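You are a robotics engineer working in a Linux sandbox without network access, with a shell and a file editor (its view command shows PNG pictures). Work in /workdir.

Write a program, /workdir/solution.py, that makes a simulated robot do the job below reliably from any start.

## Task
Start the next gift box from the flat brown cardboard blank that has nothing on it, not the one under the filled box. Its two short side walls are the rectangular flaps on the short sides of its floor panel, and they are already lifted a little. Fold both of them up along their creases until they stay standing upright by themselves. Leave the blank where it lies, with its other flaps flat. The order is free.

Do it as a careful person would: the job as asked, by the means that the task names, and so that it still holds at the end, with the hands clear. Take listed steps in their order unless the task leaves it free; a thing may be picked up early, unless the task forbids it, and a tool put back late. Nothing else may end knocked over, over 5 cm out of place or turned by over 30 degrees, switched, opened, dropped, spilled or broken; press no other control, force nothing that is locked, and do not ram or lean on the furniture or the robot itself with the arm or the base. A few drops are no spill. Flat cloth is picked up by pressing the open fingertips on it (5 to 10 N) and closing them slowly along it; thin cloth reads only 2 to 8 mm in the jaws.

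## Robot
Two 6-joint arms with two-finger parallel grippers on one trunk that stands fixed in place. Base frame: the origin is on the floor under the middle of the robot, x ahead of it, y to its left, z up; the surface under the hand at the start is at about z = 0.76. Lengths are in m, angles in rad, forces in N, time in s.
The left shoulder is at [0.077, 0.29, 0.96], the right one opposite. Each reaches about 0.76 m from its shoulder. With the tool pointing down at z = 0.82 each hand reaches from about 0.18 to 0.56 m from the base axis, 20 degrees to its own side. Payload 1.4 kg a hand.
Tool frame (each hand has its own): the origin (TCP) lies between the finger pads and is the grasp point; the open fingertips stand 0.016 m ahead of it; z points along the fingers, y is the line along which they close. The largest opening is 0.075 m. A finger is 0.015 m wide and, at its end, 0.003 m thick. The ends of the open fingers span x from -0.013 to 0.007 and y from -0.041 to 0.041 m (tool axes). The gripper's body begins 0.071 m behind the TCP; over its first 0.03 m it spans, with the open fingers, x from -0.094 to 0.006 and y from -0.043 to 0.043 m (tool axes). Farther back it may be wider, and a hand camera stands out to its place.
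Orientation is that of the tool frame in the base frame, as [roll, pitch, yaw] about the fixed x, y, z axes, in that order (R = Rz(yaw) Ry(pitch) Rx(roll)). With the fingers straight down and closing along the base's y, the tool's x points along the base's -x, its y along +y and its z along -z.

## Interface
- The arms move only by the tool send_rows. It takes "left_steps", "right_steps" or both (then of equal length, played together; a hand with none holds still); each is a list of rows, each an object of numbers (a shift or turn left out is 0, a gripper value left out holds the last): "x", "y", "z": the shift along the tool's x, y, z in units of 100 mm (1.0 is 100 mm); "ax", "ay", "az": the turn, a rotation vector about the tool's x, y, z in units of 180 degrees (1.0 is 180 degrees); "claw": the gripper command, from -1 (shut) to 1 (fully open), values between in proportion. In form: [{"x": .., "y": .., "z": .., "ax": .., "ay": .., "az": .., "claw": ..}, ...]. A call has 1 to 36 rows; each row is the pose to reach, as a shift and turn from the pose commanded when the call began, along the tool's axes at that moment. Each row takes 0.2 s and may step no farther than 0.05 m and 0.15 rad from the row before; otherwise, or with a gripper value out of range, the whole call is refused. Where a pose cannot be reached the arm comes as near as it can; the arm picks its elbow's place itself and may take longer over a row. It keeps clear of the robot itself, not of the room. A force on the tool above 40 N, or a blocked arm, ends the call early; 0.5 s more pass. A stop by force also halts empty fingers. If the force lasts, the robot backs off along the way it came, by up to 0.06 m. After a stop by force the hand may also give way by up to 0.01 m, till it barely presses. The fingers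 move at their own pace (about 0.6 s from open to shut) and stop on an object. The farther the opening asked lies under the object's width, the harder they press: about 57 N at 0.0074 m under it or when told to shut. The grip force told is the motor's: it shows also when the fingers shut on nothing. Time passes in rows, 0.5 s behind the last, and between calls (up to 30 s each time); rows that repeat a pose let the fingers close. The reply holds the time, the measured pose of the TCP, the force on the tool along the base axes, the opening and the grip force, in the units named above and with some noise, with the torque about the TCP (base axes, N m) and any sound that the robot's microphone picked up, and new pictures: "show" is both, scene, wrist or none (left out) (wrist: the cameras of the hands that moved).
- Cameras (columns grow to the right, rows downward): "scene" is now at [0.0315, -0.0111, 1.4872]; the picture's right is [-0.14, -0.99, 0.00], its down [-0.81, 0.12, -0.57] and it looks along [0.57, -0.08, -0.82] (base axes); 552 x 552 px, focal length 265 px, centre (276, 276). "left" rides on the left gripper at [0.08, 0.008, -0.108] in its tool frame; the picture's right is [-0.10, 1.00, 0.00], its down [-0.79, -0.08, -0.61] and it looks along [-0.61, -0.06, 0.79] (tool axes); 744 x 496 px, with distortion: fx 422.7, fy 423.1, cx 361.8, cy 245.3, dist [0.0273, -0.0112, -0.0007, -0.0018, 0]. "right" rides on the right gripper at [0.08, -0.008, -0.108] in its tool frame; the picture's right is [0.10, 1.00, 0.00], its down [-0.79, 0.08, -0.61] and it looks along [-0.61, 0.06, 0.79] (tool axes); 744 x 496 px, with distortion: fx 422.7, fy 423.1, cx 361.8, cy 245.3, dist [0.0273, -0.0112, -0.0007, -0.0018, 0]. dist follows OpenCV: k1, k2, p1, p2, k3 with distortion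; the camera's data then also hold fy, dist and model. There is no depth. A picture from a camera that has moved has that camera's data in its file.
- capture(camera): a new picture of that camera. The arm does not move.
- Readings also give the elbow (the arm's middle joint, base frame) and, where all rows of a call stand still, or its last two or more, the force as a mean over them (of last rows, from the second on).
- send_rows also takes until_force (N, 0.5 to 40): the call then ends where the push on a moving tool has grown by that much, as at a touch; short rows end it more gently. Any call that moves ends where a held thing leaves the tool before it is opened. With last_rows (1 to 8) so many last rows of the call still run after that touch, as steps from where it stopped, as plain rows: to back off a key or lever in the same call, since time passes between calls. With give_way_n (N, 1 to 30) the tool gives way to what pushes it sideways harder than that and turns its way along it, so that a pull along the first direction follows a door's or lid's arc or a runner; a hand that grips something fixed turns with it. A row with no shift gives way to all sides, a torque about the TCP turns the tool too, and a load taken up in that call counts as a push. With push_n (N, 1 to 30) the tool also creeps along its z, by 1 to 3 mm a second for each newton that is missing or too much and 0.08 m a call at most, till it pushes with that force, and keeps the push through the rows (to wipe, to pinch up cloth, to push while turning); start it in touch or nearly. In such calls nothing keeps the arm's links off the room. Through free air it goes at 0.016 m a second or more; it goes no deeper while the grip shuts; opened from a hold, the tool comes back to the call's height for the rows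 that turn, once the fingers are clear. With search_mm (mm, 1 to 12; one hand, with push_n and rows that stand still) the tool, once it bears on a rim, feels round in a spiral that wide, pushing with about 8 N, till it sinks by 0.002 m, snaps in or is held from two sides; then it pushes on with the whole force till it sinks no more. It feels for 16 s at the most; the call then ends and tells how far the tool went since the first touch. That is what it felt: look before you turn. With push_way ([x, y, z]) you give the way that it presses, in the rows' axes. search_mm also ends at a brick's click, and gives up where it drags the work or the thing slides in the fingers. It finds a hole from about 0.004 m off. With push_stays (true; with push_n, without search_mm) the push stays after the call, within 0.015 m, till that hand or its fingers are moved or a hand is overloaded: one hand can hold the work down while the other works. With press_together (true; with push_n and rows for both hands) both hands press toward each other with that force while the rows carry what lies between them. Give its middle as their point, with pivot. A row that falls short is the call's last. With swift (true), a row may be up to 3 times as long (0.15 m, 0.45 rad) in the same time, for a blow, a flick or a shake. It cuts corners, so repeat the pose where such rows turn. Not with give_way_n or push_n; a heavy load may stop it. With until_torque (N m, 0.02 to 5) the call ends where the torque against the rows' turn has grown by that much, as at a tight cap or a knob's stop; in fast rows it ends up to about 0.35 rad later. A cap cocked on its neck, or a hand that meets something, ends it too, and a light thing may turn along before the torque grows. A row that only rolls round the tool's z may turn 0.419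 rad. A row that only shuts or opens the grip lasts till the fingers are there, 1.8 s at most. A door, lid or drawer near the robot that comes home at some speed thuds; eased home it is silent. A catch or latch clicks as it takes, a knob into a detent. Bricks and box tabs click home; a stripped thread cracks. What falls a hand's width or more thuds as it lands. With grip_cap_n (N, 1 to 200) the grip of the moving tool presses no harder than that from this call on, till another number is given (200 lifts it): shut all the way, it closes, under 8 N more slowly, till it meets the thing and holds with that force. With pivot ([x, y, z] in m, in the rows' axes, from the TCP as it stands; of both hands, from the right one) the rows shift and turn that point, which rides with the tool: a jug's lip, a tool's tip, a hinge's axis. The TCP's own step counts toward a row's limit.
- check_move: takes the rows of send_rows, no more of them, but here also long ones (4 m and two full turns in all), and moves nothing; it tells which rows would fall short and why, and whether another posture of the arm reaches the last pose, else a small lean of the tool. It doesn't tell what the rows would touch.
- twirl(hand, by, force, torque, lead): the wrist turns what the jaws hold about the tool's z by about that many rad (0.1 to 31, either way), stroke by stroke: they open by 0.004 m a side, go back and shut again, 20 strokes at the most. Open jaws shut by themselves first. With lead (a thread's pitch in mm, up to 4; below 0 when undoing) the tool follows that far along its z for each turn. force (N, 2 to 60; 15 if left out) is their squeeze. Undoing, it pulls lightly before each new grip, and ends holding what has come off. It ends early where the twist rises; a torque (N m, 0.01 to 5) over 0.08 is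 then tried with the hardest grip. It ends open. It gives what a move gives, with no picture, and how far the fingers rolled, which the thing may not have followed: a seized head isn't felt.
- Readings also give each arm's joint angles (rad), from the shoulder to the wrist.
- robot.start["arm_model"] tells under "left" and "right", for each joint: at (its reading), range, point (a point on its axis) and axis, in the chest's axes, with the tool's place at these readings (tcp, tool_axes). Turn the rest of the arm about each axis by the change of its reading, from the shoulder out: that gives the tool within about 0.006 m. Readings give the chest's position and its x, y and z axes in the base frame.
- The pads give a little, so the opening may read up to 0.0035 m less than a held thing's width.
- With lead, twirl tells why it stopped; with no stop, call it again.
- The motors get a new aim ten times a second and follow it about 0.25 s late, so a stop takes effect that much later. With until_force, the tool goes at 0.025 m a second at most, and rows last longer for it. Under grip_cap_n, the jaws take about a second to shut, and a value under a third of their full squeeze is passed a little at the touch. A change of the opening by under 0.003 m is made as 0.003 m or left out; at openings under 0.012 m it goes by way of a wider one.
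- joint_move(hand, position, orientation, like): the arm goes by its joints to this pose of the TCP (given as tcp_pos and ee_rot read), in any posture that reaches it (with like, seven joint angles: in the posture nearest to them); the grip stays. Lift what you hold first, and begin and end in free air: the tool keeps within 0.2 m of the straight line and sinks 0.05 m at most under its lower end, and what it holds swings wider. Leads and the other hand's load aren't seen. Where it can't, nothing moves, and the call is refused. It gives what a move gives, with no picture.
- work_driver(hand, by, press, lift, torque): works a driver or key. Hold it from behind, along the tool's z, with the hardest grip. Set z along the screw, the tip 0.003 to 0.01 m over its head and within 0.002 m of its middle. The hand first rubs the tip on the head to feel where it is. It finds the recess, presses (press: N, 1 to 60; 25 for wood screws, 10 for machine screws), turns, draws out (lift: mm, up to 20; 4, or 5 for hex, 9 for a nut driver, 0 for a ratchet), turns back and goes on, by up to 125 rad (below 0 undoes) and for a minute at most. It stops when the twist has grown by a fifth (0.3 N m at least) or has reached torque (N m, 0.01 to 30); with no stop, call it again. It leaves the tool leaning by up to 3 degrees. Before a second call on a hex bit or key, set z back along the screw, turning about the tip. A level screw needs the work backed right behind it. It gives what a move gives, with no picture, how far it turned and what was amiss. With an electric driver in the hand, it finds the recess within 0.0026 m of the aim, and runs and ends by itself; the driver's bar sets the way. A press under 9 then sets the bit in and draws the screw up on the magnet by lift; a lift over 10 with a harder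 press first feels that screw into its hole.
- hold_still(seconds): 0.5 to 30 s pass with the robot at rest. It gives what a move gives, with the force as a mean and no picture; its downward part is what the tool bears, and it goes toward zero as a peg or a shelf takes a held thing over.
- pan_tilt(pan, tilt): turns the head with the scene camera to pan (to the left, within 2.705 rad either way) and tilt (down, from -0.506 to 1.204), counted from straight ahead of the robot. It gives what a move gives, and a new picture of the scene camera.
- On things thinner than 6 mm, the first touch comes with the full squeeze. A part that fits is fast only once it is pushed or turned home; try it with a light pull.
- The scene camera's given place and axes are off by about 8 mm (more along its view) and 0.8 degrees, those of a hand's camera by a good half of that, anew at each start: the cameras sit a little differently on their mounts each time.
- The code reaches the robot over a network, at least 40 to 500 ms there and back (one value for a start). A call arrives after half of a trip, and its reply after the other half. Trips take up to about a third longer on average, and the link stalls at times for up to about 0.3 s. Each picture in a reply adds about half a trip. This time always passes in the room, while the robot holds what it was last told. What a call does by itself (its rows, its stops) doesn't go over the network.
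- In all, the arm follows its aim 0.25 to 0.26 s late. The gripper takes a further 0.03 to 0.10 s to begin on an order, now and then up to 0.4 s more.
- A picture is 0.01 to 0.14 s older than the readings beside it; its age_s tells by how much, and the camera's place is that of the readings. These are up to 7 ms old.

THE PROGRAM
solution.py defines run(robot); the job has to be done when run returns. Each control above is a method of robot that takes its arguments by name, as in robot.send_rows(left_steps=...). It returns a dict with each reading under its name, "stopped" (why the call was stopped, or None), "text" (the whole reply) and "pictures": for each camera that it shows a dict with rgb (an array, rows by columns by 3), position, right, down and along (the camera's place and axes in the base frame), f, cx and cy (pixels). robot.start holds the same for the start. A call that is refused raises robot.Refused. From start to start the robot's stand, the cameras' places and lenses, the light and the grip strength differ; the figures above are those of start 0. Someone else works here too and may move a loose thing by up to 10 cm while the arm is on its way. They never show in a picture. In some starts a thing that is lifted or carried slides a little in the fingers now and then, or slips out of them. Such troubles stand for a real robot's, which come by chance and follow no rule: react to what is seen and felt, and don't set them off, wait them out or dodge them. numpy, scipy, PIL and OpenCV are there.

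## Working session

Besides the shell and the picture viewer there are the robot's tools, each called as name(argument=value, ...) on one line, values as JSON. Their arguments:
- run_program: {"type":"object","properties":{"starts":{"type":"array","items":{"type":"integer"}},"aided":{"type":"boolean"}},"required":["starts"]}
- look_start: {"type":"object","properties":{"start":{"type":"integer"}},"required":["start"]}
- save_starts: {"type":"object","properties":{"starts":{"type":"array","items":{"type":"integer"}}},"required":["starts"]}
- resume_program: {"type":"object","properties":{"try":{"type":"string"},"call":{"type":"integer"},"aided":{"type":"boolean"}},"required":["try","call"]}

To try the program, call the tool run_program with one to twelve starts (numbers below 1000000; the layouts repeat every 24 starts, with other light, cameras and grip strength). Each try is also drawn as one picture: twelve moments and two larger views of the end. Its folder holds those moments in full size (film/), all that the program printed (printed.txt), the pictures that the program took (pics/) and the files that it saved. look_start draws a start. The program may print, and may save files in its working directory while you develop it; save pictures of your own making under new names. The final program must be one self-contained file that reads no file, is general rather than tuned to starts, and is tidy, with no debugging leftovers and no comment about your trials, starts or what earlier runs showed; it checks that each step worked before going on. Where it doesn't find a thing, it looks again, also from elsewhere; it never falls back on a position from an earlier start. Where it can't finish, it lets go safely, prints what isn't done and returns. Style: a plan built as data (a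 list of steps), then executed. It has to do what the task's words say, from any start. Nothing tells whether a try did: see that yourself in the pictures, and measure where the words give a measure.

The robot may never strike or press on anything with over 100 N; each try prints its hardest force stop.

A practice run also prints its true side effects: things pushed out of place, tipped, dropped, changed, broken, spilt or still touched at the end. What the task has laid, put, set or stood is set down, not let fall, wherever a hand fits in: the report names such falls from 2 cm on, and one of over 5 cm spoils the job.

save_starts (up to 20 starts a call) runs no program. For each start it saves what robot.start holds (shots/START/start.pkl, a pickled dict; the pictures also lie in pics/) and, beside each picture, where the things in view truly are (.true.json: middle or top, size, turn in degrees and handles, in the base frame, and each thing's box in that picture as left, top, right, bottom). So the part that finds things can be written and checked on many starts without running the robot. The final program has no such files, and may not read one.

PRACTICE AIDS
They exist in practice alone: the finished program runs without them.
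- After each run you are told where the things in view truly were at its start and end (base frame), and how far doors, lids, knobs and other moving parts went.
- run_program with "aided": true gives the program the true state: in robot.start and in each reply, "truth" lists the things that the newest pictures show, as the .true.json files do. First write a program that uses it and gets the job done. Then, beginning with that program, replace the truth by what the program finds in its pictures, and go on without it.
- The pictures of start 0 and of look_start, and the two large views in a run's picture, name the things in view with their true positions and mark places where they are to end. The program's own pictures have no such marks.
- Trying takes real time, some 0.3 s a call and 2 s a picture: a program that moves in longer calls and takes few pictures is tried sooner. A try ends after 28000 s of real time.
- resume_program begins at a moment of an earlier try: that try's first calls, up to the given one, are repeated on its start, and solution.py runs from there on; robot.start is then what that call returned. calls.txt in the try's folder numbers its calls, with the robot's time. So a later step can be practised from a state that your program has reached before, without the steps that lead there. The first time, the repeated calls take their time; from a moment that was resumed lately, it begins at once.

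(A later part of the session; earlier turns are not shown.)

run_program(starts=[22,6,9,3,1], aided=true)

```text
start 22: the program ran to its end; ended at 95 s after 56 calls; force stops 0; side effects: none; picture: runs/012_start22/film.png
truly, at the start (base frame, m): lower blank left wall middle [0.385, 0.096, 0.776], turned to 30.0 degrees (shut 90.0, open 0.0); lower blank right wall middle [0.548, -0.067, 0.776], turned to 30.0 degrees (shut 90.0, open 0.0); lower blank front wall middle [0.396, -0.056, 0.761], turned to 0.0 degrees (shut 90.0, open 0.0); lower blank right front tab middle [0.477, -0.141, 0.761], turned to -0.0 degrees (shut 90.0, open 0.0); lower blank left back tab middle [0.452, 0.17, 0.761], turned to 0.0 degrees (shut 90.0, open 0.0); lower blank left front tab middle [0.311, 0.025, 0.761], turned to 0.0 degrees (shut 90.0, open 0.0); flat box blank middle [0.467, 0.014, 0.761], turned -45.0 degrees; gift with a red bow middle [0.356, 0.436, 0.859], turned -44.0 degrees; lower blank left lid wing middle [0.524, 0.226, 0.761], turned to 0.0 degrees (shut 90.0, open 0.0); maroon gift middle [0.355, 0.438, 0.792], turned -45.0 degrees; lower blank back wall middle [0.537, 0.085, 0.761], turned to 0.0 degrees (shut 90.0, open 0.0); lower blank right back tab middle [0.623, -0.001, 0.761], turned to 0.0 degrees (shut 90.0, open 0.0); lower blank lid middle [0.607, 0.154, 0.761], turned to -0.0 degrees (shut 90.0, open 0.0); lower blank tuck flap middle [0.663, 0.211, 0.761], turned to -0.0 degrees (shut 90.0, open 0.0); lower blank right lid wing middle [0.679, 0.071, 0.761], turned to 0.0 degrees (shut 90.0, open 0.0); gift with a pink bow middle [0.494, 0.571, 0.859], turned -46.0 degrees
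truly, at the end (base frame, m): lower blank left wall middle [0.403, 0.08, 0.791], turned to 89.9 degrees (shut 90.0, open 0.0); lower blank right wall middle [0.529, -0.049, 0.791], turned to 90.2 degrees (shut 90.0, open 0.0); gift with a red bow middle [0.356, 0.436, 0.859], turned -44.0 degrees; maroon gift middle [0.355, 0.438, 0.792], turned -45.0 degrees; lower blank left back tab middle [0.453, 0.172, 0.761], turned to 0.0 degrees (shut 90.0, open 0.0); lower blank right front tab middle [0.474, -0.14, 0.761], turned to 0.0 degrees (shut 90.0, open 0.0); lower blank left lid wing middle [0.526, 0.227, 0.761], turned to 0.0 degrees (shut 90.0, open 0.0); gift with a pink bow middle [0.494, 0.571, 0.859], turned -46.0 degrees; lower blank front wall middle [0.395, -0.054, 0.761], turned to 0.0 degrees (shut 90.0, open 0.0); lower blank left front tab middle [0.311, 0.028, 0.761], turned to 0.0 degrees (shut 90.0, open 0.0); lower blank back wall middle [0.537, 0.085, 0.761], turned to 0.0 degrees (shut 90.0, open 0.0); flat box blank middle [0.466, 0.015, 0.761], turned -46.0 degrees; lower blank lid middle [0.608, 0.154, 0.761], turned to -0.0 degrees (shut 90.0, open 0.0)
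truly, parts that move: lower blank left wall turns from 90 (shut) to 0 (open) degrees: 30 at the start, 29.9 to 89.9 on the way, 89.9 at the end; lower blank right wall turns from 90 (shut) to 0 (open) degrees: 30 at the start, 30 to 90.2 on the way, 90.2 at the end; lower blank front wall turns from 90 (shut) to 0 (open) degrees: 0 at the start, 0 to 0 on the way, 0 at the end; lower blank right front tab turns from 90 (shut) to 0 (open) degrees: -0 at the start, -0 to -0 on the way, 0 at the end; lower blank left back tab turns from 90 (shut) to 0 (open) degrees: 0 at the start, 0 to 0 on the way, 0 at the end; lower blank left front tab turns from 90 (shut) to 0 (open) degrees: 0 at the start, 0 to 0 on the way, 0 at the end; lower blank left lid wing turns from 90 (shut) to 0 (open) degrees: 0 at the start, 0 to 0 on the way, 0 at the end; lower blank back wall turns from 90 (shut) to 0 (open) degrees: 0 at the start, 0 to 0 on the way, 0 at the end
.0 tip=[105.5 -41.8  40. ] lag=[1.5 0.8 6.2] elb=86 skew=4.9
  #8 t=37 r hits=282 0.98 ang=[29.2 82. ] sd=[0.6 0.7] d=1mm/0.1 TRUE L=29.9 R=82.8 [0.461, 0.021] -47.0 tip=[ 97.1 -42.   40.5] lag=[0.5 0.8 5.9] elb=88 skew=4.8
  #9 t=39 r hits=281 0.98 ang=[29.2 87.1] sd=[0.6 0.7] d=0mm/0.1 TRUE L=29.9 R=87.7 [0.46, 0.021] -47.0 tip=[ 93.5 -43.   40.6] lag=[0.8 1.5 5.6] elb=89 skew=4.8
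  #10 t=41 r hits=291 0.98 ang=[29.2 89.2] sd=[0.6 0.7] d=0mm/0.0 TRUE L=29.9 R=90.0 [0.46, 0.021] -47.0 tip=[ 91.9 -43.2  40.6] lag=[1.1 1.5 5.6] elb=89 skew=4.8
  #11 t=48 r hits=432 0.95 ang=[29.7 88.5] sd=[1.6 0.6] d=11mm/3.7 TRUE L=29.9 R=90.2 [0.46, 0.021] -47.0 tip=[  45.9 -132.   168.9] lag=[0.2 0.5 5.4] elb=73 skew=5.9
  mount [ 9.8 -0.6  6.3]
  #12 t=57 l hits=563 0.98 ang=[29.7 87.9] sd=[0.5 2.5] d=16mm/3.0 TRUE L=29.9 R=90.2 [0.46, 0.021] -47.0 tip=[-154.4    6.3  182.6] lag=[-0.4  0.6 -2.3] elb=77 skew=3.0
  stroke left left out=True along=-0.02 lean=35 tilt=0 entry=[-163.7  -20.    13. ]
  #13 t=62 l hits=436 0.93 ang=[29.3 87.8] sd=[0.4 1.5] d=28mm/4.0 TRUE L=29.9 R=90.2 [0.46, 0.021] -47.0 tip=[-231.2  -36.3   98.4] lag=[ 0.4 -0.7 -0. ] elb=154 skew=3.1
  #14 t=65 l hits=348 0.92 ang=[29.3 87.2] sd=[0.3 2.4] d=4mm/0.4 TRUE L=29.9 R=90.2 [0.46, 0.021] -47.0 tip=[-188.4  -17.8   41.9] lag=[ 3.4 -0.7  1.4] elb=152 skew=3.2
  #15 t=68 l hits=312 0.94 ang=[29.3 85.2] sd=[0.3 3. ] d=2mm/0.2 TRUE L=29.9 R=90.2 [0.46, 0.021] -47.0 tip=[-163.8  -16.8   14.6] lag=[ 2.2 -1.3 -0.4] elb=149 skew=3.3
  #16 t=72 l hits=292 0.90 ang=[33.3 86.8] sd=[0.3 2.2] d=8mm/0.8 TRUE L=33.9 R=90.2 [0.464, 0.018] -46.0 tip=[-139.1  -17.1   18.9] lag=[ 3.1 -2.   4.5] elb=142 skew=3.3
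  #17 t=75 l hits=287 0.94 ang=[56.5 86.1] sd=[0.4 1.9] d=3mm/0.5 TRUE L=57.0 R=90.2 [0.466, 0.016] -46.0 tip=[-121.5  -17.5   35.1] lag=[ 2.5 -1.6  3.4] elb=138 skew=3.4
  #18 t=78 l hits=298 0.92 ang=[75.5 87.5] sd=[0.6 1.4] d=1mm/0.2 TRUE L=75.6 R=90.2 [0.466, 0.015] -46.0 tip=[-106.8  -18.1   45. ] lag=[ 0.1 -0.8 -0.6] elb=135 skew=3.6
  #19 t=80 l hits=295 0.90 ang=[89.9 87.9] sd=[0.8 1.4] d=1mm/0.1 TRUE L=89.8 R=90.2 [0.466, 0.015] -46.0 tip=[-97.  -17.9  46.7] lag=[-0.2 -0.7 -2.3] elb=132 skew=3.6
  #20 t=89 l hits=545 0.98 ang=[88.5 87.4] sd=[ 0.5 10.9] d=24mm/4.6 TRUE L=89.9 R=90.2 [0.466, 0.015] -46.0 tip=[-165.3    2.7  184.7] lag=[ 1.6 -0.4 -1.6] elb=78 skew=3.0
  #21 t=95 l+r hits=484 0.98 ang=[87.2 90.5] sd=[1.6 2. ] d=12mm/1.3 TRUE L=89.9 R=90.2 [0.466, 0.015] -46.0
Both side walls stand upright.

start 6: the program ran to its end; ended at 124 s after 58 calls; force stops 0; side effects: none; picture: runs/012_start6/film.png
truly, at the start (base frame, m): lower blank left wall middle [0.42, 0.061, 0.776], turned to 30.0 degrees (shut 90.0, open 0.0); lower blank right wall middle [0.584, -0.103, 0.776], turned to 30.0 degrees (shut 90.0, open 0.0); lower blank left back tab middle [0.487, 0.135, 0.761], turned to 0.0 degrees (shut 90.0, open 0.0); gift with a red bow middle [0.391, 0.401, 0.859], turned -44.0 degrees; lower blank left front tab middle [0.347, -0.011, 0.761], turned to 0.0 degrees (shut 90.0, open 0.0); lower blank front wall middle [0.432, -0.091, 0.761], turned to 0.0 degrees (shut 90.0, open 0.0); lower blank left lid wing middle [0.559, 0.191, 0.761], turned to 0.0 degrees (shut 90.0, open 0.0); maroon gift middle [0.39, 0.403, 0.792], turned -45.0 degrees; flat box blank middle [0.502, -0.021, 0.761], turned -45.0 degrees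; lower blank back wall middle [0.572, 0.049, 0.761], turned to 0.0 degrees (shut 90.0, open 0.0); lower blank right front tab middle [0.513, -0.176, 0.761], turned to -0.0 degrees (shut 90.0, open 0.0); lower blank lid middle [0.642, 0.119, 0.761], turned to -0.0 degrees (shut 90.0, open 0.0); lower blank tuck flap middle [0.698, 0.176, 0.761], turned to -0.0 degrees (shut 90.0, open 0.0); lower blank right back tab middle [0.658, -0.036, 0.761], turned to 0.0 degrees (shut 90.0, open 0.0); lower blank right lid wing middle [0.714, 0.036, 0.761], turned to 0.0 degrees (shut 90.0, open 0.0); gift with a pink knot middle [0.527, 0.537, 0.792], turned -44.0 degrees
truly, at the end (base frame, m): lower blank left wall middle [0.437, 0.049, 0.791], turned to 90.9 degrees (shut 90.0, open 0.0); lower blank right wall middle [0.56, -0.082, 0.791], turned to 89.2 degrees (shut 90.0, open 0.0); gift with a red bow middle [0.391, 0.401, 0.859], turned -44.0 degrees; maroon gift middle [0.39, 0.403, 0.792], turned -45.0 degrees; lower blank right front tab middle [0.504, -0.172, 0.761], turned to 0.0 degrees (shut 90.0, open 0.0); lower blank front wall middle [0.426, -0.085, 0.761], turned to 0.0 degrees (shut 90.0, open 0.0); lower blank left back tab middle [0.488, 0.14, 0.761], turned to 0.0 degrees (shut 90.0, open 0.0); gift with a pink bow middle [0.529, 0.536, 0.859], turned -46.0 degrees; lower blank left lid wing middle [0.561, 0.194, 0.761], turned to 0.0 degrees (shut 90.0, open 0.0); lower blank left front tab middle [0.343, -0.002, 0.761], turned to 0.0 degrees (shut 90.0, open 0.0); flat box blank middle [0.498, -0.016, 0.761], turned -47.0 degrees; tape dispenser middle [0.423, 0.657, 0.805], turned -52.0 degrees
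truly, parts that move: lower blank left wall turns from 90 (shut) to 0 (open) degrees: 30 at the start, 29.8 to 90.9 on the way, 90.9 at the end; lower blank right wall turns from 90 (shut) to 0 (open) degrees: 30 at the start, 30 to 89.2 on the way, 89.2 at the end; lower blank left back tab turns from 90 (shut) to 0 (open) degrees: 0 at the start, 0 to 0 on the way, 0 at the end; lower blank left front tab turns from 90 (shut) to 0 (open) degrees: 0 at the start, 0 to 0.1 on the way, 0 at the end; lower blank front wall turns from 90 (shut) to 0 (open) degrees: 0 at the start, 0 to 0.1 on the way, 0 at the end; lower blank left lid wing turns from 90 (shut) to 0 (open) degrees: 0 at the start, 0 to 0 on the way, 0 at the end; lower blank back wall turns from 90 (shut) to 0 (open) degrees: 0 at the start, 0 to 0 on the way, 0 at the end; lower blank right front tab turns from 90 (shut) to 0 (open) degrees: -0 at the start, -0 to -0 on the way, 0 at the end
3] lag=[0.7 1.9 6.1] elb=87 skew=5.3
  #9 t=50 r hits=318 0.99 ang=[29.6 87.3] sd=[0.6 0.7] d=0mm/0.0 TRUE L=29.9 R=87.9 [0.493, -0.011] -48.0 tip=[ 93.1 -42.3  40.2] lag=[-0.6  1.9  6.3] elb=88 skew=5.3
  #10 t=53 r hits=324 0.98 ang=[29.6 88.5] sd=[0.6 0.7] d=1mm/0.1 TRUE L=29.9 R=89.1 [0.493, -0.011] -48.0 tip=[ 92.3 -42.9  40.1] lag=[0.  2.5 6.1] elb=88 skew=5.3
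  #11 t=62 r hits=465 0.97 ang=[30.4 87.9] sd=[1.7 0.6] d=7mm/3.1 TRUE L=29.8 R=89.2 [0.493, -0.011] -48.0 tip=[  24.9 -142.9  164.2] lag=[1. 2. 7.] elb=76 skew=4.8
  mount [1.1 2.3 0.8]
  #12 t=72 l hits=539 1.00 ang=[29.5 87.9] sd=[ 0.4 11.5] d=7mm/2.2 TRUE L=29.8 R=89.2 [0.493, -0.011] -48.0 tip=[-200.6   -4.6  175. ] lag=[ 3.2 -3.8 -2.5] elb=92 skew=2.2
  stroke left left out=True along=-0.02 lean=35 tilt=0 entry=[-163.8  -20.    12.9]
  #13 t=78 l hits=331 0.99 ang=[29.2 87.5] sd=[0.4 2.7] d=16mm/3.1 TRUE L=29.8 R=89.2 [0.493, -0.011] -48.0 tip=[-230.4  -26.5  102. ] lag=[-0.5  0.8  2.5] elb=146 skew=2.1
  #14 t=81 l hits=295 1.00 ang=[29.2 85.6] sd=[0.4 3.4] d=4mm/0.4 TRUE L=29.8 R=89.2 [0.493, -0.011] -48.0 tip=[-188.5  -18.5   46.3] lag=[3.1 1.1 0. ] elb=143 skew=2.5
  #15 t=85 l hits=253 0.96 ang=[29.2 86.3] sd=[0.3 3.4] d=2mm/0.0 TRUE L=29.8 R=89.2 [0.493, -0.011] -48.0 tip=[-164.3  -16.9   13.5] lag=[ 2.4  0.1 -0.5] elb=140 skew=2.5
  #16 t=91 l hits=251 0.86 ang=[33.  86.8] sd=[0.3 2.5] d=6mm/0.5 TRUE L=33.7 R=89.2 [0.496, -0.014] -47.0 tip=[-136.6  -18.    17.7] lag=[ 3.7 -1.4  4.1] elb=133 skew=2.3
  #17 t=95 l hits=216 0.96 ang=[52.  88.4] sd=[0.5 2.5] d=5mm/0.6 TRUE L=52.5 R=89.2 [0.498, -0.016] -47.0 tip=[-120.2  -15.5   28.6] lag=[ 3.8 -2.3  7. ] elb=128 skew=2.2
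  #18 t=99 l hits=217 0.90 ang=[73.3 87.1] sd=[0.8 1.8] d=3mm/0.3 TRUE L=73.8 R=89.2 [0.498, -0.016] -47.0 tip=[-105.8  -20.6   45.2] lag=[ 1.9 -1.1  4.8] elb=124 skew=2.3
  #19 t=102 l hits=235 0.98 ang=[87.9 86.3] sd=[1.  1.6] d=2mm/0.2 TRUE L=88.7 R=89.2 [0.498, -0.016] -47.0 tip=[-95.2 -20.4  53.5] lag=[ 0.4 -0.3 -2. ] elb=122 skew=2.3
  #20 t=105 l hits=224 0.94 ang=[90.2 86.5] sd=[1.  1.6] d=1mm/0.1 TRUE L=90.8 R=89.2 [0.498, -0.016] -47.0 tip=[-92.9 -20.   52.7] lag=[ 0.1 -0.1 -1.6] elb=121 skew=2.4
  #21 t=115 l hits=547 1.00 ang=[89.6 87.9] sd=[ 0.6 11.5] d=12mm/3.1 TRUE L=90.9 R=89.2 [0.498, -0.016] -47.0 tip=[-190.9   -4.   174.5] lag=[-0.7 -0.8  0.1] elb=88 skew=2.0
  #22 t=124 l+r hits=442 0.99 ang=[87.4 88.9] sd=[2.  2.3] d=45mm/2.5 TRUE L=90.9 R=89.2 [0.498, -0.016] -47.0
Both side walls stand upright.

start 9: the program ran to its end; ended at 96 s after 56 calls; force stops 0; side effects: none; picture: runs/012_start9/film.png
truly, at the start (base frame, m): lower blank left wall middle [0.35, 0.131, 0.776], turned to 30.0 degrees (shut 90.0, open 0.0); lower blank right wall middle [0.513, -0.032, 0.776], turned to 30.0 degrees (shut 90.0, open 0.0); lower blank left back tab middle [0.417, 0.206, 0.761], turned to 0.0 degrees (shut 90.0, open 0.0); lower blank front wall middle [0.361, -0.021, 0.761], turned to 0.0 degrees (shut 90.0, open 0.0); lower blank left front tab middle [0.276, 0.06, 0.761], turned to 0.0 degrees (shut 90.0, open 0.0); flat box blank middle [0.431, 0.05, 0.761], turned -45.0 degrees; lower blank back wall middle [0.502, 0.12, 0.761], turned to 0.0 degrees (shut 90.0, open 0.0); lower blank left lid wing middle [0.488, 0.262, 0.761], turned to 0.0 degrees (shut 90.0, open 0.0); lower blank right front tab middle [0.442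, -0.106, 0.761], turned to -0.0 degrees (shut 90.0, open 0.0); lower blank lid middle [0.571, 0.19, 0.761], turned to -0.0 degrees (shut 90.0, open 0.0); lower blank right back tab middle [0.588, 0.035, 0.761], turned to 0.0 degrees (shut 90.0, open 0.0); gift with a red bow middle [0.32, 0.472, 0.859], turned -44.0 degrees; lower blank tuck flap middle [0.628, 0.246, 0.761], turned to -0.0 degrees (shut 90.0, open 0.0); lower blank right lid wing middle [0.643, 0.107, 0.761], turned to 0.0 degrees (shut 90.0, open 0.0); maroon gift middle [0.319, 0.474, 0.792], turned -45.0 degrees
truly, at the end (base frame, m): lower blank left wall middle [0.37, 0.112, 0.791], turned to 90.7 degrees (shut 90.0, open 0.0); lower blank right wall middle [0.496, -0.015, 0.791], turned to 89.7 degrees (shut 90.0, open 0.0); gift with a red bow middle [0.32, 0.472, 0.859], turned -44.0 degrees; maroon gift middle [0.319, 0.474, 0.792], turned -45.0 degrees; lower blank left back tab middle [0.419, 0.205, 0.761], turned to 0.0 degrees (shut 90.0, open 0.0); lower blank left lid wing middle [0.491, 0.261, 0.761], turned to 0.0 degrees (shut 90.0, open 0.0); lower blank right front tab middle [0.442, -0.106, 0.761], turned to 0.0 degrees (shut 90.0, open 0.0); lower blank left front tab middle [0.278, 0.06, 0.761], turned to 0.0 degrees (shut 90.0, open 0.0); lower blank back wall middle [0.503, 0.119, 0.761], turned to 0.0 degrees (shut 90.0, open 0.0); gift with a pink bow middle [0.458, 0.607, 0.859], turned -46.0 degrees; flat box blank middle [0.433, 0.049, 0.761], turned -45.0 degrees; lower blank front wall middle [0.362, -0.021, 0.761], turned to 0.0 degrees (shut 90.0, open 0.0); lower blank lid middle [0.573, 0.188, 0.761], turned to -0.0 degrees (shut 90.0, open 0.0); lower blank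 tuck flap middle [0.63, 0.244, 0.761], turned to 0.0 degrees (shut 90.0, open 0.0)
truly, parts that move: lower blank left wall turns from 90 (shut) to 0 (open) degrees: 30 at the start, 29.9 to 90.7 on the way, 90.7 at the end; lower blank right wall turns from 90 (shut) to 0 (open) degrees: 30 at the start, 30 to 89.7 on the way, 89.7 at the end; lower blank left back tab turns from 90 (shut) to 0 (open) degrees: 0 at the start, 0 to 0 on the way, 0 at the end; lower blank front wall turns from 90 (shut) to 0 (open) degrees: 0 at the start, 0 to 0.1 on the way, 0 at the end; lower blank left front tab turns from 90 (shut) to 0 (open) degrees: 0 at the start, 0 to 0 on the way, 0 at the end; lower blank back wall turns from 90 (shut) to 0 (open) degrees: 0 at the start, 0 to 0 on the way, 0 at the end; lower blank left lid wing turns from 90 (shut) to 0 (open) degrees: 0 at the start, 0 to 0 on the way, 0 at the end; lower blank right front tab turns from 90 (shut) to 0 (open) degrees: -0 at the start, -0 to 0.1 on the way, 0 at the end
.6 -41.2  40.2] lag=[1.4 1.  5.2] elb=91 skew=0.4
  #8 t=38 r hits=320 0.99 ang=[29.2 81.8] sd=[0.6 0.7] d=0mm/0.1 TRUE L=29.9 R=82.6 [0.427, 0.053] -46.0 tip=[ 97.2 -41.4  41.3] lag=[1.2 1.5 4.1] elb=92 skew=0.4
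  #9 t=40 r hits=331 0.98 ang=[29.2 88.8] sd=[0.5 0.6] d=0mm/0.0 TRUE L=29.9 R=89.6 [0.427, 0.053] -46.0 tip=[ 91.8 -41.4  41.1] lag=[1.5 0.9 4.5] elb=93 skew=0.4
  #10 t=47 r hits=489 0.96 ang=[29.5 88.2] sd=[1.5 0.6] d=5mm/0.9 TRUE L=29.9 R=89.7 [0.427, 0.053] -46.0 tip=[  46.3 -138.5  159.6] lag=[ 0.5 -0.6  6.8] elb=83 skew=0.6
  mount [-2.5 -0.8 -1.5]
  #11 t=56 l hits=548 1.00 ang=[29.8 88.2] sd=[ 0.4 11.5] d=8mm/2.4 TRUE L=29.9 R=89.7 [0.427, 0.053] -46.0 tip=[-138.7   -8.9  177.6] lag=[ 0.8  0.3 -0.6] elb=89 skew=2.4
  stroke left left out=True along=-0.02 lean=30 tilt=0 entry=[-163.7  -20.    13.2]
  #12 t=61 l hits=323 0.97 ang=[29.4 87.5] sd=[0.5 2.6] d=9mm/2.1 TRUE L=29.9 R=89.7 [0.427, 0.053] -46.0 tip=[-223.1  -24.4  112.1] lag=[-1.5 -0.9  0.1] elb=153 skew=3.1
  #13 t=64 l hits=277 1.00 ang=[29.4 86.2] sd=[0.4 2.8] d=2mm/0.3 TRUE L=29.9 R=89.7 [0.427, 0.053] -46.0 tip=[-180.3  -19.2   46.3] lag=[-2.1  0.9 -1.6] elb=155 skew=2.9
  #14 t=67 l hits=286 0.93 ang=[29.2 85.1] sd=[0.3 3.1] d=1mm/0.2 TRUE L=29.9 R=89.7 [0.427, 0.053] -46.0 tip=[-167.7  -21.3   12.2] lag=[ 2.4 -0.5 -0.5] elb=155 skew=2.8
  #15 t=72 l hits=257 0.84 ang=[34.2 86.9] sd=[0.3 2.2] d=6mm/0.6 TRUE L=34.8 R=89.7 [0.431, 0.05] -46.0 tip=[-139.3  -20.    21.1] lag=[ 3.  -0.9  3.2] elb=148 skew=2.8
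  #16 t=74 l hits=213 0.93 ang=[56.9 86.6] sd=[0.7 1.7] d=3mm/0.4 TRUE L=57.3 R=89.7 [0.432, 0.049] -45.0 tip=[-121.3  -17.9   35. ] lag=[ 0.9 -0.6  2.7] elb=144 skew=2.8
  #17 t=77 l hits=223 0.91 ang=[71.  86.9] sd=[0.9 1.5] d=1mm/0.1 TRUE L=71.2 R=89.7 [0.433, 0.049] -45.0 tip=[-109.   -20.4   42. ] lag=[ 1.8 -1.6  1.5] elb=141 skew=2.7
  #18 t=79 l hits=214 0.96 ang=[87.1 85.3] sd=[1.4 2.2] d=3mm/0.2 TRUE L=88.4 R=89.7 [0.433, 0.049] -45.0 tip=[-99.8 -20.2  46.1] lag=[ 0.2 -0.5 -1.6] elb=139 skew=2.7
  #19 t=81 l hits=215 0.97 ang=[89.2 85.5] sd=[1.5 2.1] d=0mm/0.0 TRUE L=90.6 R=89.7 [0.433, 0.049] -45.0 tip=[-98.4 -20.3  46.2] lag=[ 0.3 -0.9 -1.7] elb=139 skew=2.7
  #20 t=90 l hits=533 0.99 ang=[89.5 88.2] sd=[ 0.4 11.5] d=8mm/2.2 TRUE L=90.7 R=89.7 [0.433, 0.049] -45.0 tip=[-134.5    0.6  166.3] lag=[ 0.9 -0.2 -1. ] elb=88 skew=2.5
  #21 t=96 l+r hits=412 0.97 ang=[88.  92.5] sd=[2.7 2.5] d=16mm/1.3 TRUE L=90.7 R=89.7 [0.433, 0.049] -45.0
Both side walls stand upright.

start 3: the program ran to its end; ended at 100 s after 59 calls; force stops 0; side effects: none; picture: runs/012_start3/film.png
truly, at the start (base frame, m): lower blank left wall middle [0.42, 0.061, 0.776], turned to 30.0 degrees (shut 90.0, open 0.0); lower blank right wall middle [0.584, -0.103, 0.776], turned to 30.0 degrees (shut 90.0, open 0.0); gift with a red bow middle [0.391, 0.401, 0.859], turned -44.0 degrees; piece of tape middle [0.379, 0.623, 0.836], turned -52.0 degrees; maroon gift middle [0.39, 0.403, 0.792], turned -45.0 degrees; gift with a pink bow middle [0.529, 0.536, 0.859], turned -46.0 degrees; tape dispenser middle [0.423, 0.657, 0.805], turned -52.0 degrees; tape roll middle [0.453, 0.68, 0.838], turned to -0.0 degrees (shut 0.0, open 360.0); gift with a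 pink knot middle [0.527, 0.537, 0.792], turned -44.0 degrees; upper blank right wall middle [0.275, 0.715, 0.761], turned to 0.0 degrees (shut 90.0, open 0.0); stray paper strip middle [0.418, 0.745, 0.76], its own corners [[0.433, 0.775, 0.76], [0.399, 0.717, 0.76], [0.403, 0.715, 0.76], [0.438, 0.773, 0.76]], 100% lying open; lower blank front wall middle [0.432, -0.091, 0.761], turned to 0.0 degrees (shut 90.0, open 0.0); lower blank left front tab middle [0.347, -0.011, 0.761], turned to 0.0 degrees (shut 90.0, open 0.0); upper blank right back tab middle [0.347, 0.784, 0.761], turned to 0.0 degrees (shut 90.0, open 0.0); handful of shredded paper middle [0.254, 0.806, 0.8], turned -45.0 degrees; handful of shredded paper middle [0.536, 0.741, 0.78], turned -47.0 degrees
truly, at the end (base frame, m): lower blank left wall middle [0.435, 0.052, 0.791], turned to 89.7 degrees (shut 90.0, open 0.0); lower blank right wall middle [0.558, -0.078, 0.791], turned to 90.5 degrees (shut 90.0, open 0.0); gift with a red bow middle [0.391, 0.401, 0.859], turned -44.0 degrees; maroon gift middle [0.39, 0.403, 0.792], turned -45.0 degrees; lower blank right front tab middle [0.503, -0.169, 0.761], turned to 0.0 degrees (shut 90.0, open 0.0); lower blank left back tab middle [0.487, 0.144, 0.761], turned to 0.0 degrees (shut 90.0, open 0.0); lower blank front wall middle [0.424, -0.081, 0.761], turned to 0.0 degrees (shut 90.0, open 0.0); gift with a pink bow middle [0.529, 0.536, 0.859], turned -46.0 degrees; lower blank left lid wing middle [0.56, 0.197, 0.761], turned to 0.0 degrees (shut 90.0, open 0.0); lower blank left front tab middle [0.342, 0.002, 0.761], turned to 0.0 degrees (shut 90.0, open 0.0); flat box blank middle [0.497, -0.013, 0.761], turned -47.0 degrees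; tape dispenser middle [0.423, 0.657, 0.805], turned -52.0 degrees
truly, parts that move: lower blank left wall turns from 90 (shut) to 0 (open) degrees: 30 at the start, 29.9 to 89.7 on the way, 89.7 at the end; lower blank right wall turns from 90 (shut) to 0 (open) degrees: 30 at the start, 30 to 90.5 on the way, 90.5 at the end; tape roll turns from 0 (shut) to 360 (open) degrees: -0 at the start, -0 to -0 on the way, -0 at the end; upper blank right wall turns from 90 (shut) to 0 (open) degrees: 0 at the start, 0 to 0 on the way, 0 at the end; lower blank front wall turns from 90 (shut) to 0 (open) degrees: 0 at the start, 0 to 0 on the way, 0 at the end; lower blank left front tab turns from 90 (shut) to 0 (open) degrees: 0 at the start, 0 to 0 on the way, 0 at the end; upper blank right back tab turns from 90 (shut) to 0 (open) degrees: 0 at the start, 0 to 0 on the way, 0 at the end; lower blank right front tab turns from 90 (shut) to 0 (open) degrees: -0 at the start, -0 to -0 on the way, 0 at the end
=[0.8 2.7 6. ] elb=87 skew=4.6
  #10 t=41 r hits=317 0.98 ang=[29.3 89.5] sd=[0.6 0.9] d=1mm/0.1 TRUE L=29.9 R=90.4 [0.494, -0.009] -48.0 tip=[ 92.4 -42.5  40.8] lag=[1.6 2.2 6.3] elb=88 skew=4.6
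  #11 t=48 r hits=463 0.97 ang=[30.3 89. ] sd=[1.7 0.6] d=11mm/3.2 TRUE L=29.9 R=90.5 [0.494, -0.009] -48.0 tip=[  26.3 -140.1  171.6] lag=[1.9 1.9 6.7] elb=73 skew=5.4
  mount [-0.5 -1.1 -0.3]
  #12 t=57 l hits=548 0.99 ang=[29.8 88.3] sd=[ 0.4 11.3] d=28mm/8.1 TRUE L=29.9 R=90.5 [0.494, -0.009] -48.0 tip=[-194.   -21.9  166.4] lag=[ 3.3 -2.8 -0.4] elb=93 skew=8.1
  stroke left left out=True along=-0.02 lean=35 tilt=0 entry=[-163.7  -20.    13.2]
  #13 t=62 l hits=385 0.99 ang=[29.4 88.4] sd=[0.5 2.2] d=2mm/2.4 TRUE L=29.9 R=90.5 [0.494, -0.009] -48.0 tip=[-229.8  -16.6  109.7] lag=[1.4 0.3 2.7] elb=145 skew=7.5
  #14 t=65 l hits=320 0.99 ang=[29.3 87.3] sd=[0.4 2.6] d=4mm/0.3 TRUE L=29.9 R=90.5 [0.494, -0.009] -48.0 tip=[-188.   -17.8   44.5] lag=[ 5.4 -0.5  1.5] elb=145 skew=7.8
  #15 t=68 l hits=286 0.98 ang=[29.3 85.5] sd=[0.3 3.3] d=1mm/0.1 TRUE L=29.9 R=90.5 [0.494, -0.009] -48.0 tip=[-164.9  -17.7   14.9] lag=[ 5.2 -2.4 -0.1] elb=142 skew=7.8
  #16 t=73 l hits=249 0.93 ang=[30.7 88. ] sd=[0.4 2.1] d=5mm/0.5 TRUE L=31.2 R=90.5 [0.496, -0.011] -47.0 tip=[-136.7  -18.8   16.3] lag=[ 3.9 -2.   5.7] elb=135 skew=7.3
  #17 t=76 l hits=229 0.94 ang=[56.  88.7] sd=[0.5 2.4] d=4mm/0.4 TRUE L=56.8 R=90.5 [0.497, -0.013] -47.0 tip=[-117.8  -16.7   34.8] lag=[ 2.8 -2.1  4.6] elb=130 skew=6.9
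  #18 t=79 l hits=231 0.96 ang=[73.2 89. ] sd=[1.  1.9] d=2mm/0.2 TRUE L=73.4 R=90.5 [0.497, -0.013] -47.0 tip=[-103.4  -18.9   44.1] lag=[ 1.8 -2.5  0.9] elb=127 skew=7.0
  #19 t=81 l hits=232 0.98 ang=[86.1 88.3] sd=[1.3 1.9] d=1mm/0.0 TRUE L=86.5 R=90.5 [0.497, -0.013] -47.0 tip=[-92.3 -19.3  46.8] lag=[ 1.1 -0.9 -1.4] elb=124 skew=7.0
  #20 t=83 l hits=229 0.97 ang=[88.3 88.1] sd=[1.4 2. ] d=1mm/0.0 TRUE L=88.7 R=90.5 [0.497, -0.013] -47.0 tip=[-90.4 -19.2  47. ] lag=[ 1.6 -1.2 -1. ] elb=124 skew=7.0
  #21 t=85 l hits=228 0.97 ang=[89.2 88. ] sd=[1.4 1.9] d=1mm/0.0 TRUE L=89.7 R=90.5 [0.497, -0.013] -47.0 tip=[-89.7 -19.5  47.2] lag=[ 1.6 -1.3 -1.6] elb=124 skew=7.0
  #22 t=94 l hits=517 0.99 ang=[88.8 88.4] sd=[ 0.6 11.3] d=13mm/2.1 TRUE L=89.7 R=90.5 [0.497, -0.013] -47.0 tip=[-194.   -20.2  168.6] lag=[ 0.5 -0.2 -0.2] elb=92 skew=7.2
  #23 t=100 l+r hits=452 0.99 ang=[87.9 91.9] sd=[2.1 2.4] d=11mm/1.0 TRUE L=89.7 R=90.5 [0.497, -0.013] -47.0
Both side walls stand upright.

start 1: the program ran to its end; ended at 107 s after 58 calls; force stops 0; side effects: none; picture: runs/012_start1/film.png
truly, at the start (base frame, m): lower blank left wall middle [0.35, 0.131, 0.776], turned to 30.0 degrees (shut 90.0, open 0.0); lower blank right wall middle [0.513, -0.032, 0.776], turned to 30.0 degrees (shut 90.0, open 0.0); lower blank front wall middle [0.361, -0.021, 0.761], turned to 0.0 degrees (shut 90.0, open 0.0); lower blank left back tab middle [0.417, 0.206, 0.761], turned to 0.0 degrees (shut 90.0, open 0.0); lower blank right front tab middle [0.442, -0.106, 0.761], turned to -0.0 degrees (shut 90.0, open 0.0); lower blank left front tab middle [0.276, 0.06, 0.761], turned to 0.0 degrees (shut 90.0, open 0.0); flat box blank middle [0.431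, 0.05, 0.761], turned -45.0 degrees; lower blank left lid wing middle [0.488, 0.262, 0.761], turned to 0.0 degrees (shut 90.0, open 0.0); lower blank back wall middle [0.502, 0.12, 0.761], turned to 0.0 degrees (shut 90.0, open 0.0); gift with a red bow middle [0.32, 0.472, 0.859], turned -44.0 degrees; lower blank lid middle [0.571, 0.19, 0.761], turned to -0.0 degrees (shut 90.0, open 0.0); maroon gift middle [0.319, 0.474, 0.792], turned -45.0 degrees; lower blank right back tab middle [0.588, 0.035, 0.761], turned to 0.0 degrees (shut 90.0, open 0.0); lower blank tuck flap middle [0.628, 0.246, 0.761], turned to -0.0 degrees (shut 90.0, open 0.0); lower blank right lid wing middle [0.643, 0.107, 0.761], turned to 0.0 degrees (shut 90.0, open 0.0); gift with a pink bow middle [0.458, 0.607, 0.859], turned -46.0 degrees
truly, at the end (base frame, m): lower blank left wall middle [0.368, 0.115, 0.791], turned to 90.2 degrees (shut 90.0, open 0.0); lower blank right wall middle [0.493, -0.013, 0.791], turned to 90.4 degrees (shut 90.0, open 0.0); gift with a red bow middle [0.32, 0.472, 0.859], turned -44.0 degrees; maroon gift middle [0.319, 0.474, 0.792], turned -45.0 degrees; lower blank left back tab middle [0.417, 0.207, 0.761], turned to 0.0 degrees (shut 90.0, open 0.0); lower blank left lid wing middle [0.489, 0.262, 0.761], turned to 0.0 degrees (shut 90.0, open 0.0); lower blank right front tab middle [0.44, -0.105, 0.761], turned to 0.0 degrees (shut 90.0, open 0.0); lower blank left front tab middle [0.275, 0.062, 0.761], turned to 0.0 degrees (shut 90.0, open 0.0); lower blank back wall middle [0.501, 0.12, 0.761], turned to 0.0 degrees (shut 90.0, open 0.0); gift with a pink bow middle [0.458, 0.607, 0.859], turned -46.0 degrees; lower blank front wall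 middle [0.359, -0.019, 0.761], turned to 0.0 degrees (shut 90.0, open 0.0); flat box blank middle [0.43, 0.051, 0.761], turned -46.0 degrees; lower blank lid middle [0.572, 0.189, 0.761], turned to -0.0 degrees (shut 90.0, open 0.0); lower blank tuck flap middle [0.629, 0.245, 0.761], turned to 0.0 degrees (shut 90.0, open 0.0)
truly, parts that move: lower blank left wall turns from 90 (shut) to 0 (open) degrees: 30 at the start, 29.9 to 90.2 on the way, 90.2 at the end; lower blank right wall turns from 90 (shut) to 0 (open) degrees: 30 at the start, 30 to 90.4 on the way, 90.4 at the end; lower blank front wall turns from 90 (shut) to 0 (open) degrees: 0 at the start, 0 to 0 on the way, 0 at the end; lower blank left back tab turns from 90 (shut) to 0 (open) degrees: 0 at the start, 0 to 0 on the way, 0 at the end; lower blank right front tab turns from 90 (shut) to 0 (open) degrees: -0 at the start, -0 to -0 on the way, 0 at the end; lower blank left front tab turns from 90 (shut) to 0 (open) degrees: 0 at the start, 0 to 0 on the way, 0 at the end; lower blank left lid wing turns from 90 (shut) to 0 (open) degrees: 0 at the start, 0 to 0 on the way, 0 at the end; lower blank back wall turns from 90 (shut) to 0 (open) degrees: 0 at the start, 0 to 0 on the way, 0 at the end
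ip=[ 97.9 -43.3  40.3] lag=[0.7 1.2 6. ] elb=92 skew=7.5
  #9 t=43 r hits=261 0.89 ang=[28.6 86.9] sd=[0.6 0.6] d=1mm/0.2 TRUE L=29.9 R=87.5 [0.428, 0.053] -46.0 tip=[ 93.3 -43.4  41.1] lag=[0.  1.2 5.4] elb=93 skew=7.5
  #10 t=45 r hits=267 0.93 ang=[28.6 89.4] sd=[0.6 0.6] d=0mm/0.0 TRUE L=29.9 R=90.0 [0.428, 0.053] -46.0 tip=[ 91.4 -43.5  40.8] lag=[0.4 1.1 5.5] elb=93 skew=7.5
  #11 t=53 r hits=411 0.93 ang=[28.7 88.8] sd=[1.9 0.7] d=13mm/4.3 TRUE L=29.9 R=90.4 [0.428, 0.053] -46.0 tip=[  51.7 -138.9  168.1] lag=[1.  0.7 6.1] elb=77 skew=6.7
  mount [-3.  -3.7 -1.9]
  #12 t=62 l hits=482 0.99 ang=[29.7 86.4] sd=[0.5 7.5] d=9mm/7.3 TRUE L=29.9 R=90.4 [0.428, 0.053] -46.0 tip=[-147.9   -4.5  169.3] lag=[ 0.7 -1.4 -1.4] elb=92 skew=7.3
  stroke left left out=True along=-0.02 lean=30 tilt=0 entry=[-163.7  -20.    13.1]
  #13 t=68 l hits=363 1.00 ang=[29.3 88.4] sd=[0.5 2. ] d=7mm/2.0 TRUE L=29.9 R=90.4 [0.428, 0.053] -46.0 tip=[-216.4  -18.7  109.7] lag=[-0.9  0.   0.1] elb=152 skew=7.1
  #14 t=71 l hits=286 1.00 ang=[29.4 87.1] sd=[0.4 2.8] d=3mm/0.4 TRUE L=29.9 R=90.4 [0.428, 0.053] -46.0 tip=[-180.   -15.5   45.8] lag=[-2.3  0.7 -3.4] elb=157 skew=7.2
  #15 t=74 l hits=265 0.99 ang=[29.3 88.4] sd=[ 0.3 11.1] d=1mm/0.2 TRUE L=29.9 R=90.4 [0.428, 0.053] -46.0 tip=[-166.6  -20.6   11.7] lag=[-0.2  0.5 -1.7] elb=158 skew=7.3
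  #16 t=80 l hits=234 0.98 ang=[34.1 86.6] sd=[0.4 2.8] d=3mm/0.3 TRUE L=34.8 R=90.4 [0.429, 0.052] -46.0 tip=[-136.5  -20.3   19.1] lag=[ 3.7 -1.4  3.3] elb=151 skew=7.1
  #17 t=82 l hits=224 0.96 ang=[54.2 87.9] sd=[0.3 1.7] d=3mm/0.4 TRUE L=55.4 R=90.4 [0.43, 0.051] -46.0 tip=[-121.4  -18.6   33. ] lag=[ 3.2 -1.6  4.7] elb=146 skew=6.7
  #18 t=86 l hits=207 0.98 ang=[74.2 88.4] sd=[1.5 1.7] d=2mm/0.3 TRUE L=74.4 R=90.4 [0.43, 0.051] -46.0 tip=[-103.2  -18.4   43.3] lag=[ 1.9 -1.1  1.3] elb=142 skew=6.8
  #19 t=88 l hits=201 0.99 ang=[86.6 88.1] sd=[2.4 1.6] d=0mm/0.0 TRUE L=87.3 R=90.4 [0.43, 0.051] -46.0 tip=[-93.2 -17.1  46.1] lag=[ 0.8 -1.4 -1.3] elb=140 skew=6.8
  #20 t=90 l hits=200 0.99 ang=[89.5 88.1] sd=[2.4 1.6] d=0mm/0.0 TRUE L=90.1 R=90.4 [0.43, 0.051] -46.0 tip=[-90.8 -17.5  46.2] lag=[ 0.6 -0.7 -1.4] elb=140 skew=6.8
  #21 t=100 l hits=486 0.99 ang=[88.8 86.3] sd=[0.5 8.1] d=6mm/2.8 TRUE L=90.2 R=90.4 [0.43, 0.051] -46.0 tip=[-140.2  -11.7  172.3] lag=[ 0.5 -1.9 -0.1] elb=89 skew=6.8
  #22 t=107 l+r hits=459 0.97 ang=[88.1 92.5] sd=[1.7 2. ] d=6mm/1.0 TRUE L=90.2 R=90.4 [0.43, 0.051] -46.0
Both side walls stand upright.
```

```bash
cd /workdir && python dev/contact.py 012
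```

```text
s/012_start1
   stroke right right out=True along=-0.04 lean=30 tilt=40
      ang= 30.0 d= 95.9 z= 42.7 overlap=-12.4 gap= 15.1 lagz= -3.8 slide= 0.0 elb=77
      ang= 30.0 d= 76.2 z= 12.7 overlap= 17.6 gap= 27.2 lagz= -4.7 slide= 0.0 elb=77
      ang= 34.2 d= 47.3 z= 22.1 overlap= 12.0 gap= -0.4 lagz=  5.5 slide= 0.0 elb=83
      ang= 53.3 d= 32.9 z= 34.2 overlap= 14.5 gap= -1.0 lagz=  5.2 slide= 4.2 elb=87
      ang= 70.0 d= 17.3 z= 39.8 overlap= 17.2 gap= -0.4 lagz=  6.1 slide= 4.2 elb=90
      ang= 81.3 d=  8.9 z= 40.3 overlap= 19.7 gap= -0.3 lagz=  6.0 slide= 4.2 elb=92
      ang= 87.5 d=  4.3 z= 41.1 overlap= 19.5 gap= -0.4 lagz=  5.4 slide= 4.2 elb=93
      ang= 90.0 d=  2.4 z= 40.8 overlap= 19.9 gap= -0.5 lagz=  5.5 slide= 4.2 elb=93
   stroke left left out=True along=-0.02 lean=30 tilt=0
      ang= 29.9 d= 91.0 z= 45.8 overlap=-15.5 gap=  6.1 lagz= -3.4 slide= 0.0 elb=157
      ang= 29.9 d= 77.6 z= 11.7 overlap= 18.6 gap= 30.7 lagz= -1.7 slide= 0.0 elb=158
      ang= 34.8 d= 47.5 z= 19.1 overlap= 15.5 gap=  2.9 lagz=  3.3 slide= 1.4 elb=151
      ang= 55.4 d= 32.4 z= 33.0 overlap= 17.0 gap=  2.2 lagz=  4.7 slide= 2.8 elb=146
      ang= 74.4 d= 14.2 z= 43.3 overlap= 15.2 gap= -0.9 lagz=  1.3 slide= 2.8 elb=142
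      ang= 87.3 d=  4.2 z= 46.1 overlap= 14.5 gap= -0.6 lagz= -1.3 slide= 2.8 elb=140
      ang= 90.1 d=  1.8 z= 46.2 overlap= 14.5 gap= -0.7 lagz= -1.4 slide= 2.8 elb=140
/012_start22
   stroke right right out=True along=-0.04 lean=25 tilt=40
      ang= 30.0 d= 91.2 z= 44.1 overlap=-13.8 gap=  8.2 lagz= -4.3 slide= 0.0 elb=70
      ang= 30.0 d= 74.3 z= 14.9 overlap= 15.4 gap= 24.8 lagz= -5.7 slide= 0.0 elb=69
      ang= 33.6 d= 49.7 z= 24.0 overlap=  9.6 gap= -0.8 lagz=  5.7 slide= 1.0 elb=75
      ang= 48.6 d= 39.3 z= 34.8 overlap= 10.7 gap= -0.0 lagz=  5.7 slide= 9.2 elb=80
      ang= 72.1 d= 16.5 z= 40.0 overlap= 17.8 gap= -0.2 lagz=  6.2 slide= 9.2 elb=86
      ang= 82.8 d=  8.1 z= 40.5 overlap= 19.7 gap= -0.1 lagz=  5.9 slide= 9.2 elb=88
      ang= 87.7 d=  4.5 z= 40.6 overlap= 20.1 gap= -0.1 lagz=  5.6 slide= 9.9 elb=89
      ang= 90.0 d=  2.9 z= 40.6 overlap= 20.1 gap= -0.1 lagz=  5.6 slide= 9.9 elb=89
   stroke left left out=True along=-0.02 lean=35 tilt=0
      ang= 29.9 d= 99.4 z= 41.9 overlap=-11.6 gap= 21.1 lagz=  1.4 slide= 0.0 elb=152
      ang= 29.9 d= 74.8 z= 14.6 overlap= 15.7 gap= 27.5 lagz= -0.4 slide= 0.0 elb=149
      ang= 33.9 d= 50.1 z= 18.9 overlap= 15.0 gap=  5.8 lagz=  4.5 slide= 5.0 elb=142
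      ang= 57.0 d= 32.5 z= 35.1 overlap= 15.8 gap=  4.5 lagz=  3.4 slide= 7.8 elb=138
      ang= 75.6 d= 17.8 z= 45.0 overlap= 13.8 gap=  3.3 lagz= -0.6 slide= 8.5 elb=135
      ang= 89.8 d=  8.0 z= 46.7 overlap= 14.0 gap=  5.4 lagz= -2.3 slide= 8.5 elb=132
s/012_start3
   stroke right right out=True along=-0.04 lean=15 tilt=40
      ang= 30.0 d= 86.2 z= 44.3 overlap=-13.9 gap=  3.3 lagz= -2.8 slide= 0.0 elb=69
      ang= 30.0 d= 75.8 z= 14.7 overlap= 15.6 gap= 21.9 lagz= -4.5 slide= 0.0 elb=66
      ang= 32.2 d= 53.0 z= 22.5 overlap=  9.8 gap=  1.3 lagz=  6.2 slide= 1.4 elb=73
      ang= 43.9 d= 46.0 z= 34.0 overlap=  8.1 gap=  1.0 lagz=  6.7 slide=12.2 elb=77
      ang= 70.8 d= 21.5 z= 40.0 overlap= 17.3 gap=  0.3 lagz=  7.2 slide=14.4 elb=83
      ang= 82.2 d=  9.9 z= 41.0 overlap= 19.1 gap=  0.6 lagz=  6.4 slide=14.4 elb=87
      ang= 86.3 d=  6.2 z= 41.4 overlap= 19.2 gap=  0.5 lagz=  6.0 slide=14.4 elb=87
      ang= 90.4 d=  3.4 z= 40.8 overlap= 19.9 gap=  0.6 lagz=  6.3 slide=14.4 elb=88
   stroke left left out=True along=-0.02 lean=35 tilt=0
      ang= 29.9 d= 99.0 z= 44.5 overlap=-14.2 gap= 16.2 lagz=  1.5 slide= 0.0 elb=145
      ang= 29.9 d= 75.9 z= 14.9 overlap= 15.4 gap= 28.1 lagz= -0.1 slide= 0.0 elb=142
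      ang= 31.2 d= 47.7 z= 16.3 overlap= 15.1 gap=  2.4 lagz=  5.7 slide= 2.8 elb=135
      ang= 56.8 d= 28.8 z= 34.8 overlap= 16.0 gap=  0.7 lagz=  4.6 slide= 5.0 elb=130
      ang= 73.4 d= 14.4 z= 44.1 overlap= 14.1 gap= -1.7 lagz=  0.9 slide= 5.0 elb=127
      ang= 86.5 d=  3.3 z= 46.8 overlap= 13.8 gap= -2.1 lagz= -1.4 slide= 5.0 elb=124
      ang= 88.7 d=  1.4 z= 47.0 overlap= 13.7 gap= -2.2 lagz= -1.0 slide= 5.0 elb=124
      ang= 89.7 d=  0.7 z= 47.2 overlap= 13.5 gap= -2.0 lagz= -1.6 slide= 5.0 elb=124
s/012_start6
   stroke right right out=True along=-0.04 lean=15 tilt=40
      ang= 30.0 d= 86.0 z= 41.5 overlap=-11.2 gap=  8.0 lagz= -5.1 slide= 0.0 elb=71
      ang= 30.0 d= 75.3 z= 12.8 overlap= 17.5 gap= 21.9 lagz= -4.7 slide= 0.0 elb=68
      ang= 33.9 d= 51.7 z= 24.9 overlap=  9.0 gap= -0.5 lagz=  6.3 slide= 0.0 elb=72
      ang= 43.8 d= 45.0 z= 34.0 overlap=  8.0 gap= -0.1 lagz=  6.2 slide=11.3 elb=78
      ang= 71.1 d= 19.8 z= 39.2 overlap= 18.2 gap= -0.8 lagz=  7.5 slide=12.0 elb=84
      ang= 81.5 d=  9.0 z= 40.3 overlap= 19.7 gap= -1.0 lagz=  6.1 slide=12.0 elb=87
      ang= 87.9 d=  4.1 z= 40.2 overlap= 20.5 gap= -0.4 lagz=  6.3 slide=13.5 elb=88
      ang= 89.1 d=  3.3 z= 40.1 overlap= 20.6 gap= -0.4 lagz=  6.1 slide=13.5 elb=88
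   stroke left left out=True along=-0.02 lean=35 tilt=0
      ang= 29.8 d= 99.5 z= 46.3 overlap=-16.1 gap= 13.2 lagz=  0.0 slide= 0.0 elb=143
      ang= 29.8 d= 75.3 z= 13.5 overlap= 16.7 gap= 29.7 lagz= -0.5 slide= 0.0 elb=140
      ang= 33.7 d= 47.6 z= 17.7 overlap= 16.0 gap=  2.8 lagz=  4.1 slide= 4.2 elb=133
      ang= 52.5 d= 31.2 z= 28.6 overlap= 19.6 gap=  1.3 lagz=  7.0 slide= 7.1 elb=128
      ang= 73.8 d= 16.8 z= 45.2 overlap= 13.1 gap=  0.7 lagz=  4.8 slide= 7.1 elb=124
      ang= 88.7 d=  6.2 z= 53.5 overlap=  7.2 gap=  2.5 lagz= -2.0 slide= 7.1 elb=122
      ang= 90.8 d=  3.9 z= 52.7 overlap=  8.0 gap=  2.2 lagz= -1.6 slide= 7.1 elb=121
s/012_start9
   stroke right right out=True along=-0.04 lean=30 tilt=40
      ang= 30.0 d= 93.5 z= 46.2 overlap=-15.9 gap=  6.6 lagz= -7.7 slide= 0.0 elb=78
      ang= 30.0 d= 72.7 z= 12.7 overlap= 17.6 gap= 23.7 lagz= -6.7 slide= 0.0 elb=78
      ang= 36.5 d= 47.6 z= 26.4 overlap=  9.7 gap= -0.3 lagz=  3.9 slide= 0.0 elb=83
      ang= 54.7 d= 32.2 z= 34.2 overlap= 15.3 gap=  0.1 lagz=  4.6 slide= 4.2 elb=87
      ang= 71.4 d= 16.6 z= 40.2 overlap= 17.3 gap= -0.2 lagz=  5.2 slide= 5.0 elb=91
      ang= 82.6 d=  8.2 z= 41.3 overlap= 18.9 gap= -0.2 lagz=  4.1 slide= 5.0 elb=92
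      ang= 89.6 d=  2.8 z= 41.1 overlap= 19.6 gap= -0.4 lagz=  4.5 slide= 5.0 elb=93
   stroke left left out=True along=-0.02 lean=30 tilt=0
      ang= 29.9 d= 91.3 z= 46.3 overlap=-16.0 gap=  5.6 lagz= -1.6 slide= 0.0 elb=155
      ang= 29.9 d= 78.7 z= 12.2 overlap= 18.1 gap= 30.9 lagz= -0.5 slide= 0.0 elb=155
      ang= 34.8 d= 50.3 z= 21.1 overlap= 13.5 gap=  4.9 lagz=  3.2 slide= 5.0 elb=148
      ang= 57.3 d= 32.3 z= 35.0 overlap= 16.1 gap=  3.1 lagz=  2.7 slide= 6.4 elb=144
      ang= 71.2 d= 20.0 z= 42.0 overlap= 15.5 gap=  2.6 lagz=  1.5 slide= 7.2 elb=141
      ang= 88.4 d= 10.8 z= 46.1 overlap= 14.6 gap=  6.9 lagz= -1.6 slide= 7.2 elb=139
      ang= 90.6 d=  9.4 z= 46.2 overlap= 14.5 gap=  7.3 lagz= -1.7 slide= 7.2 elb=139
```

```bash
cd /workdir && diff <(cat dev/main.py dev/tail.py) solution.py && echo same; sed -n 8,26p runs/012_start6/calls.txt | cut -c1-260
```

```text
same
8 22.5 s send_rows
9 22.9 s capture
10 26.1 s send_rows
11 26.5 s capture
12 30.1 s send_rows
13 30.5 s capture
14 33.2 s send_rows
15 36.0 s send_rows
16 36.4 s capture
17 39.5 s send_rows
18 40.0 s capture
19 43.4 s send_rows
20 43.8 s capture
21 47.2 s send_rows
22 47.7 s capture
23 50.2 s send_rows
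24 50.7 s capture
25 52.9 s send_rows
26 53.4 s capture
```

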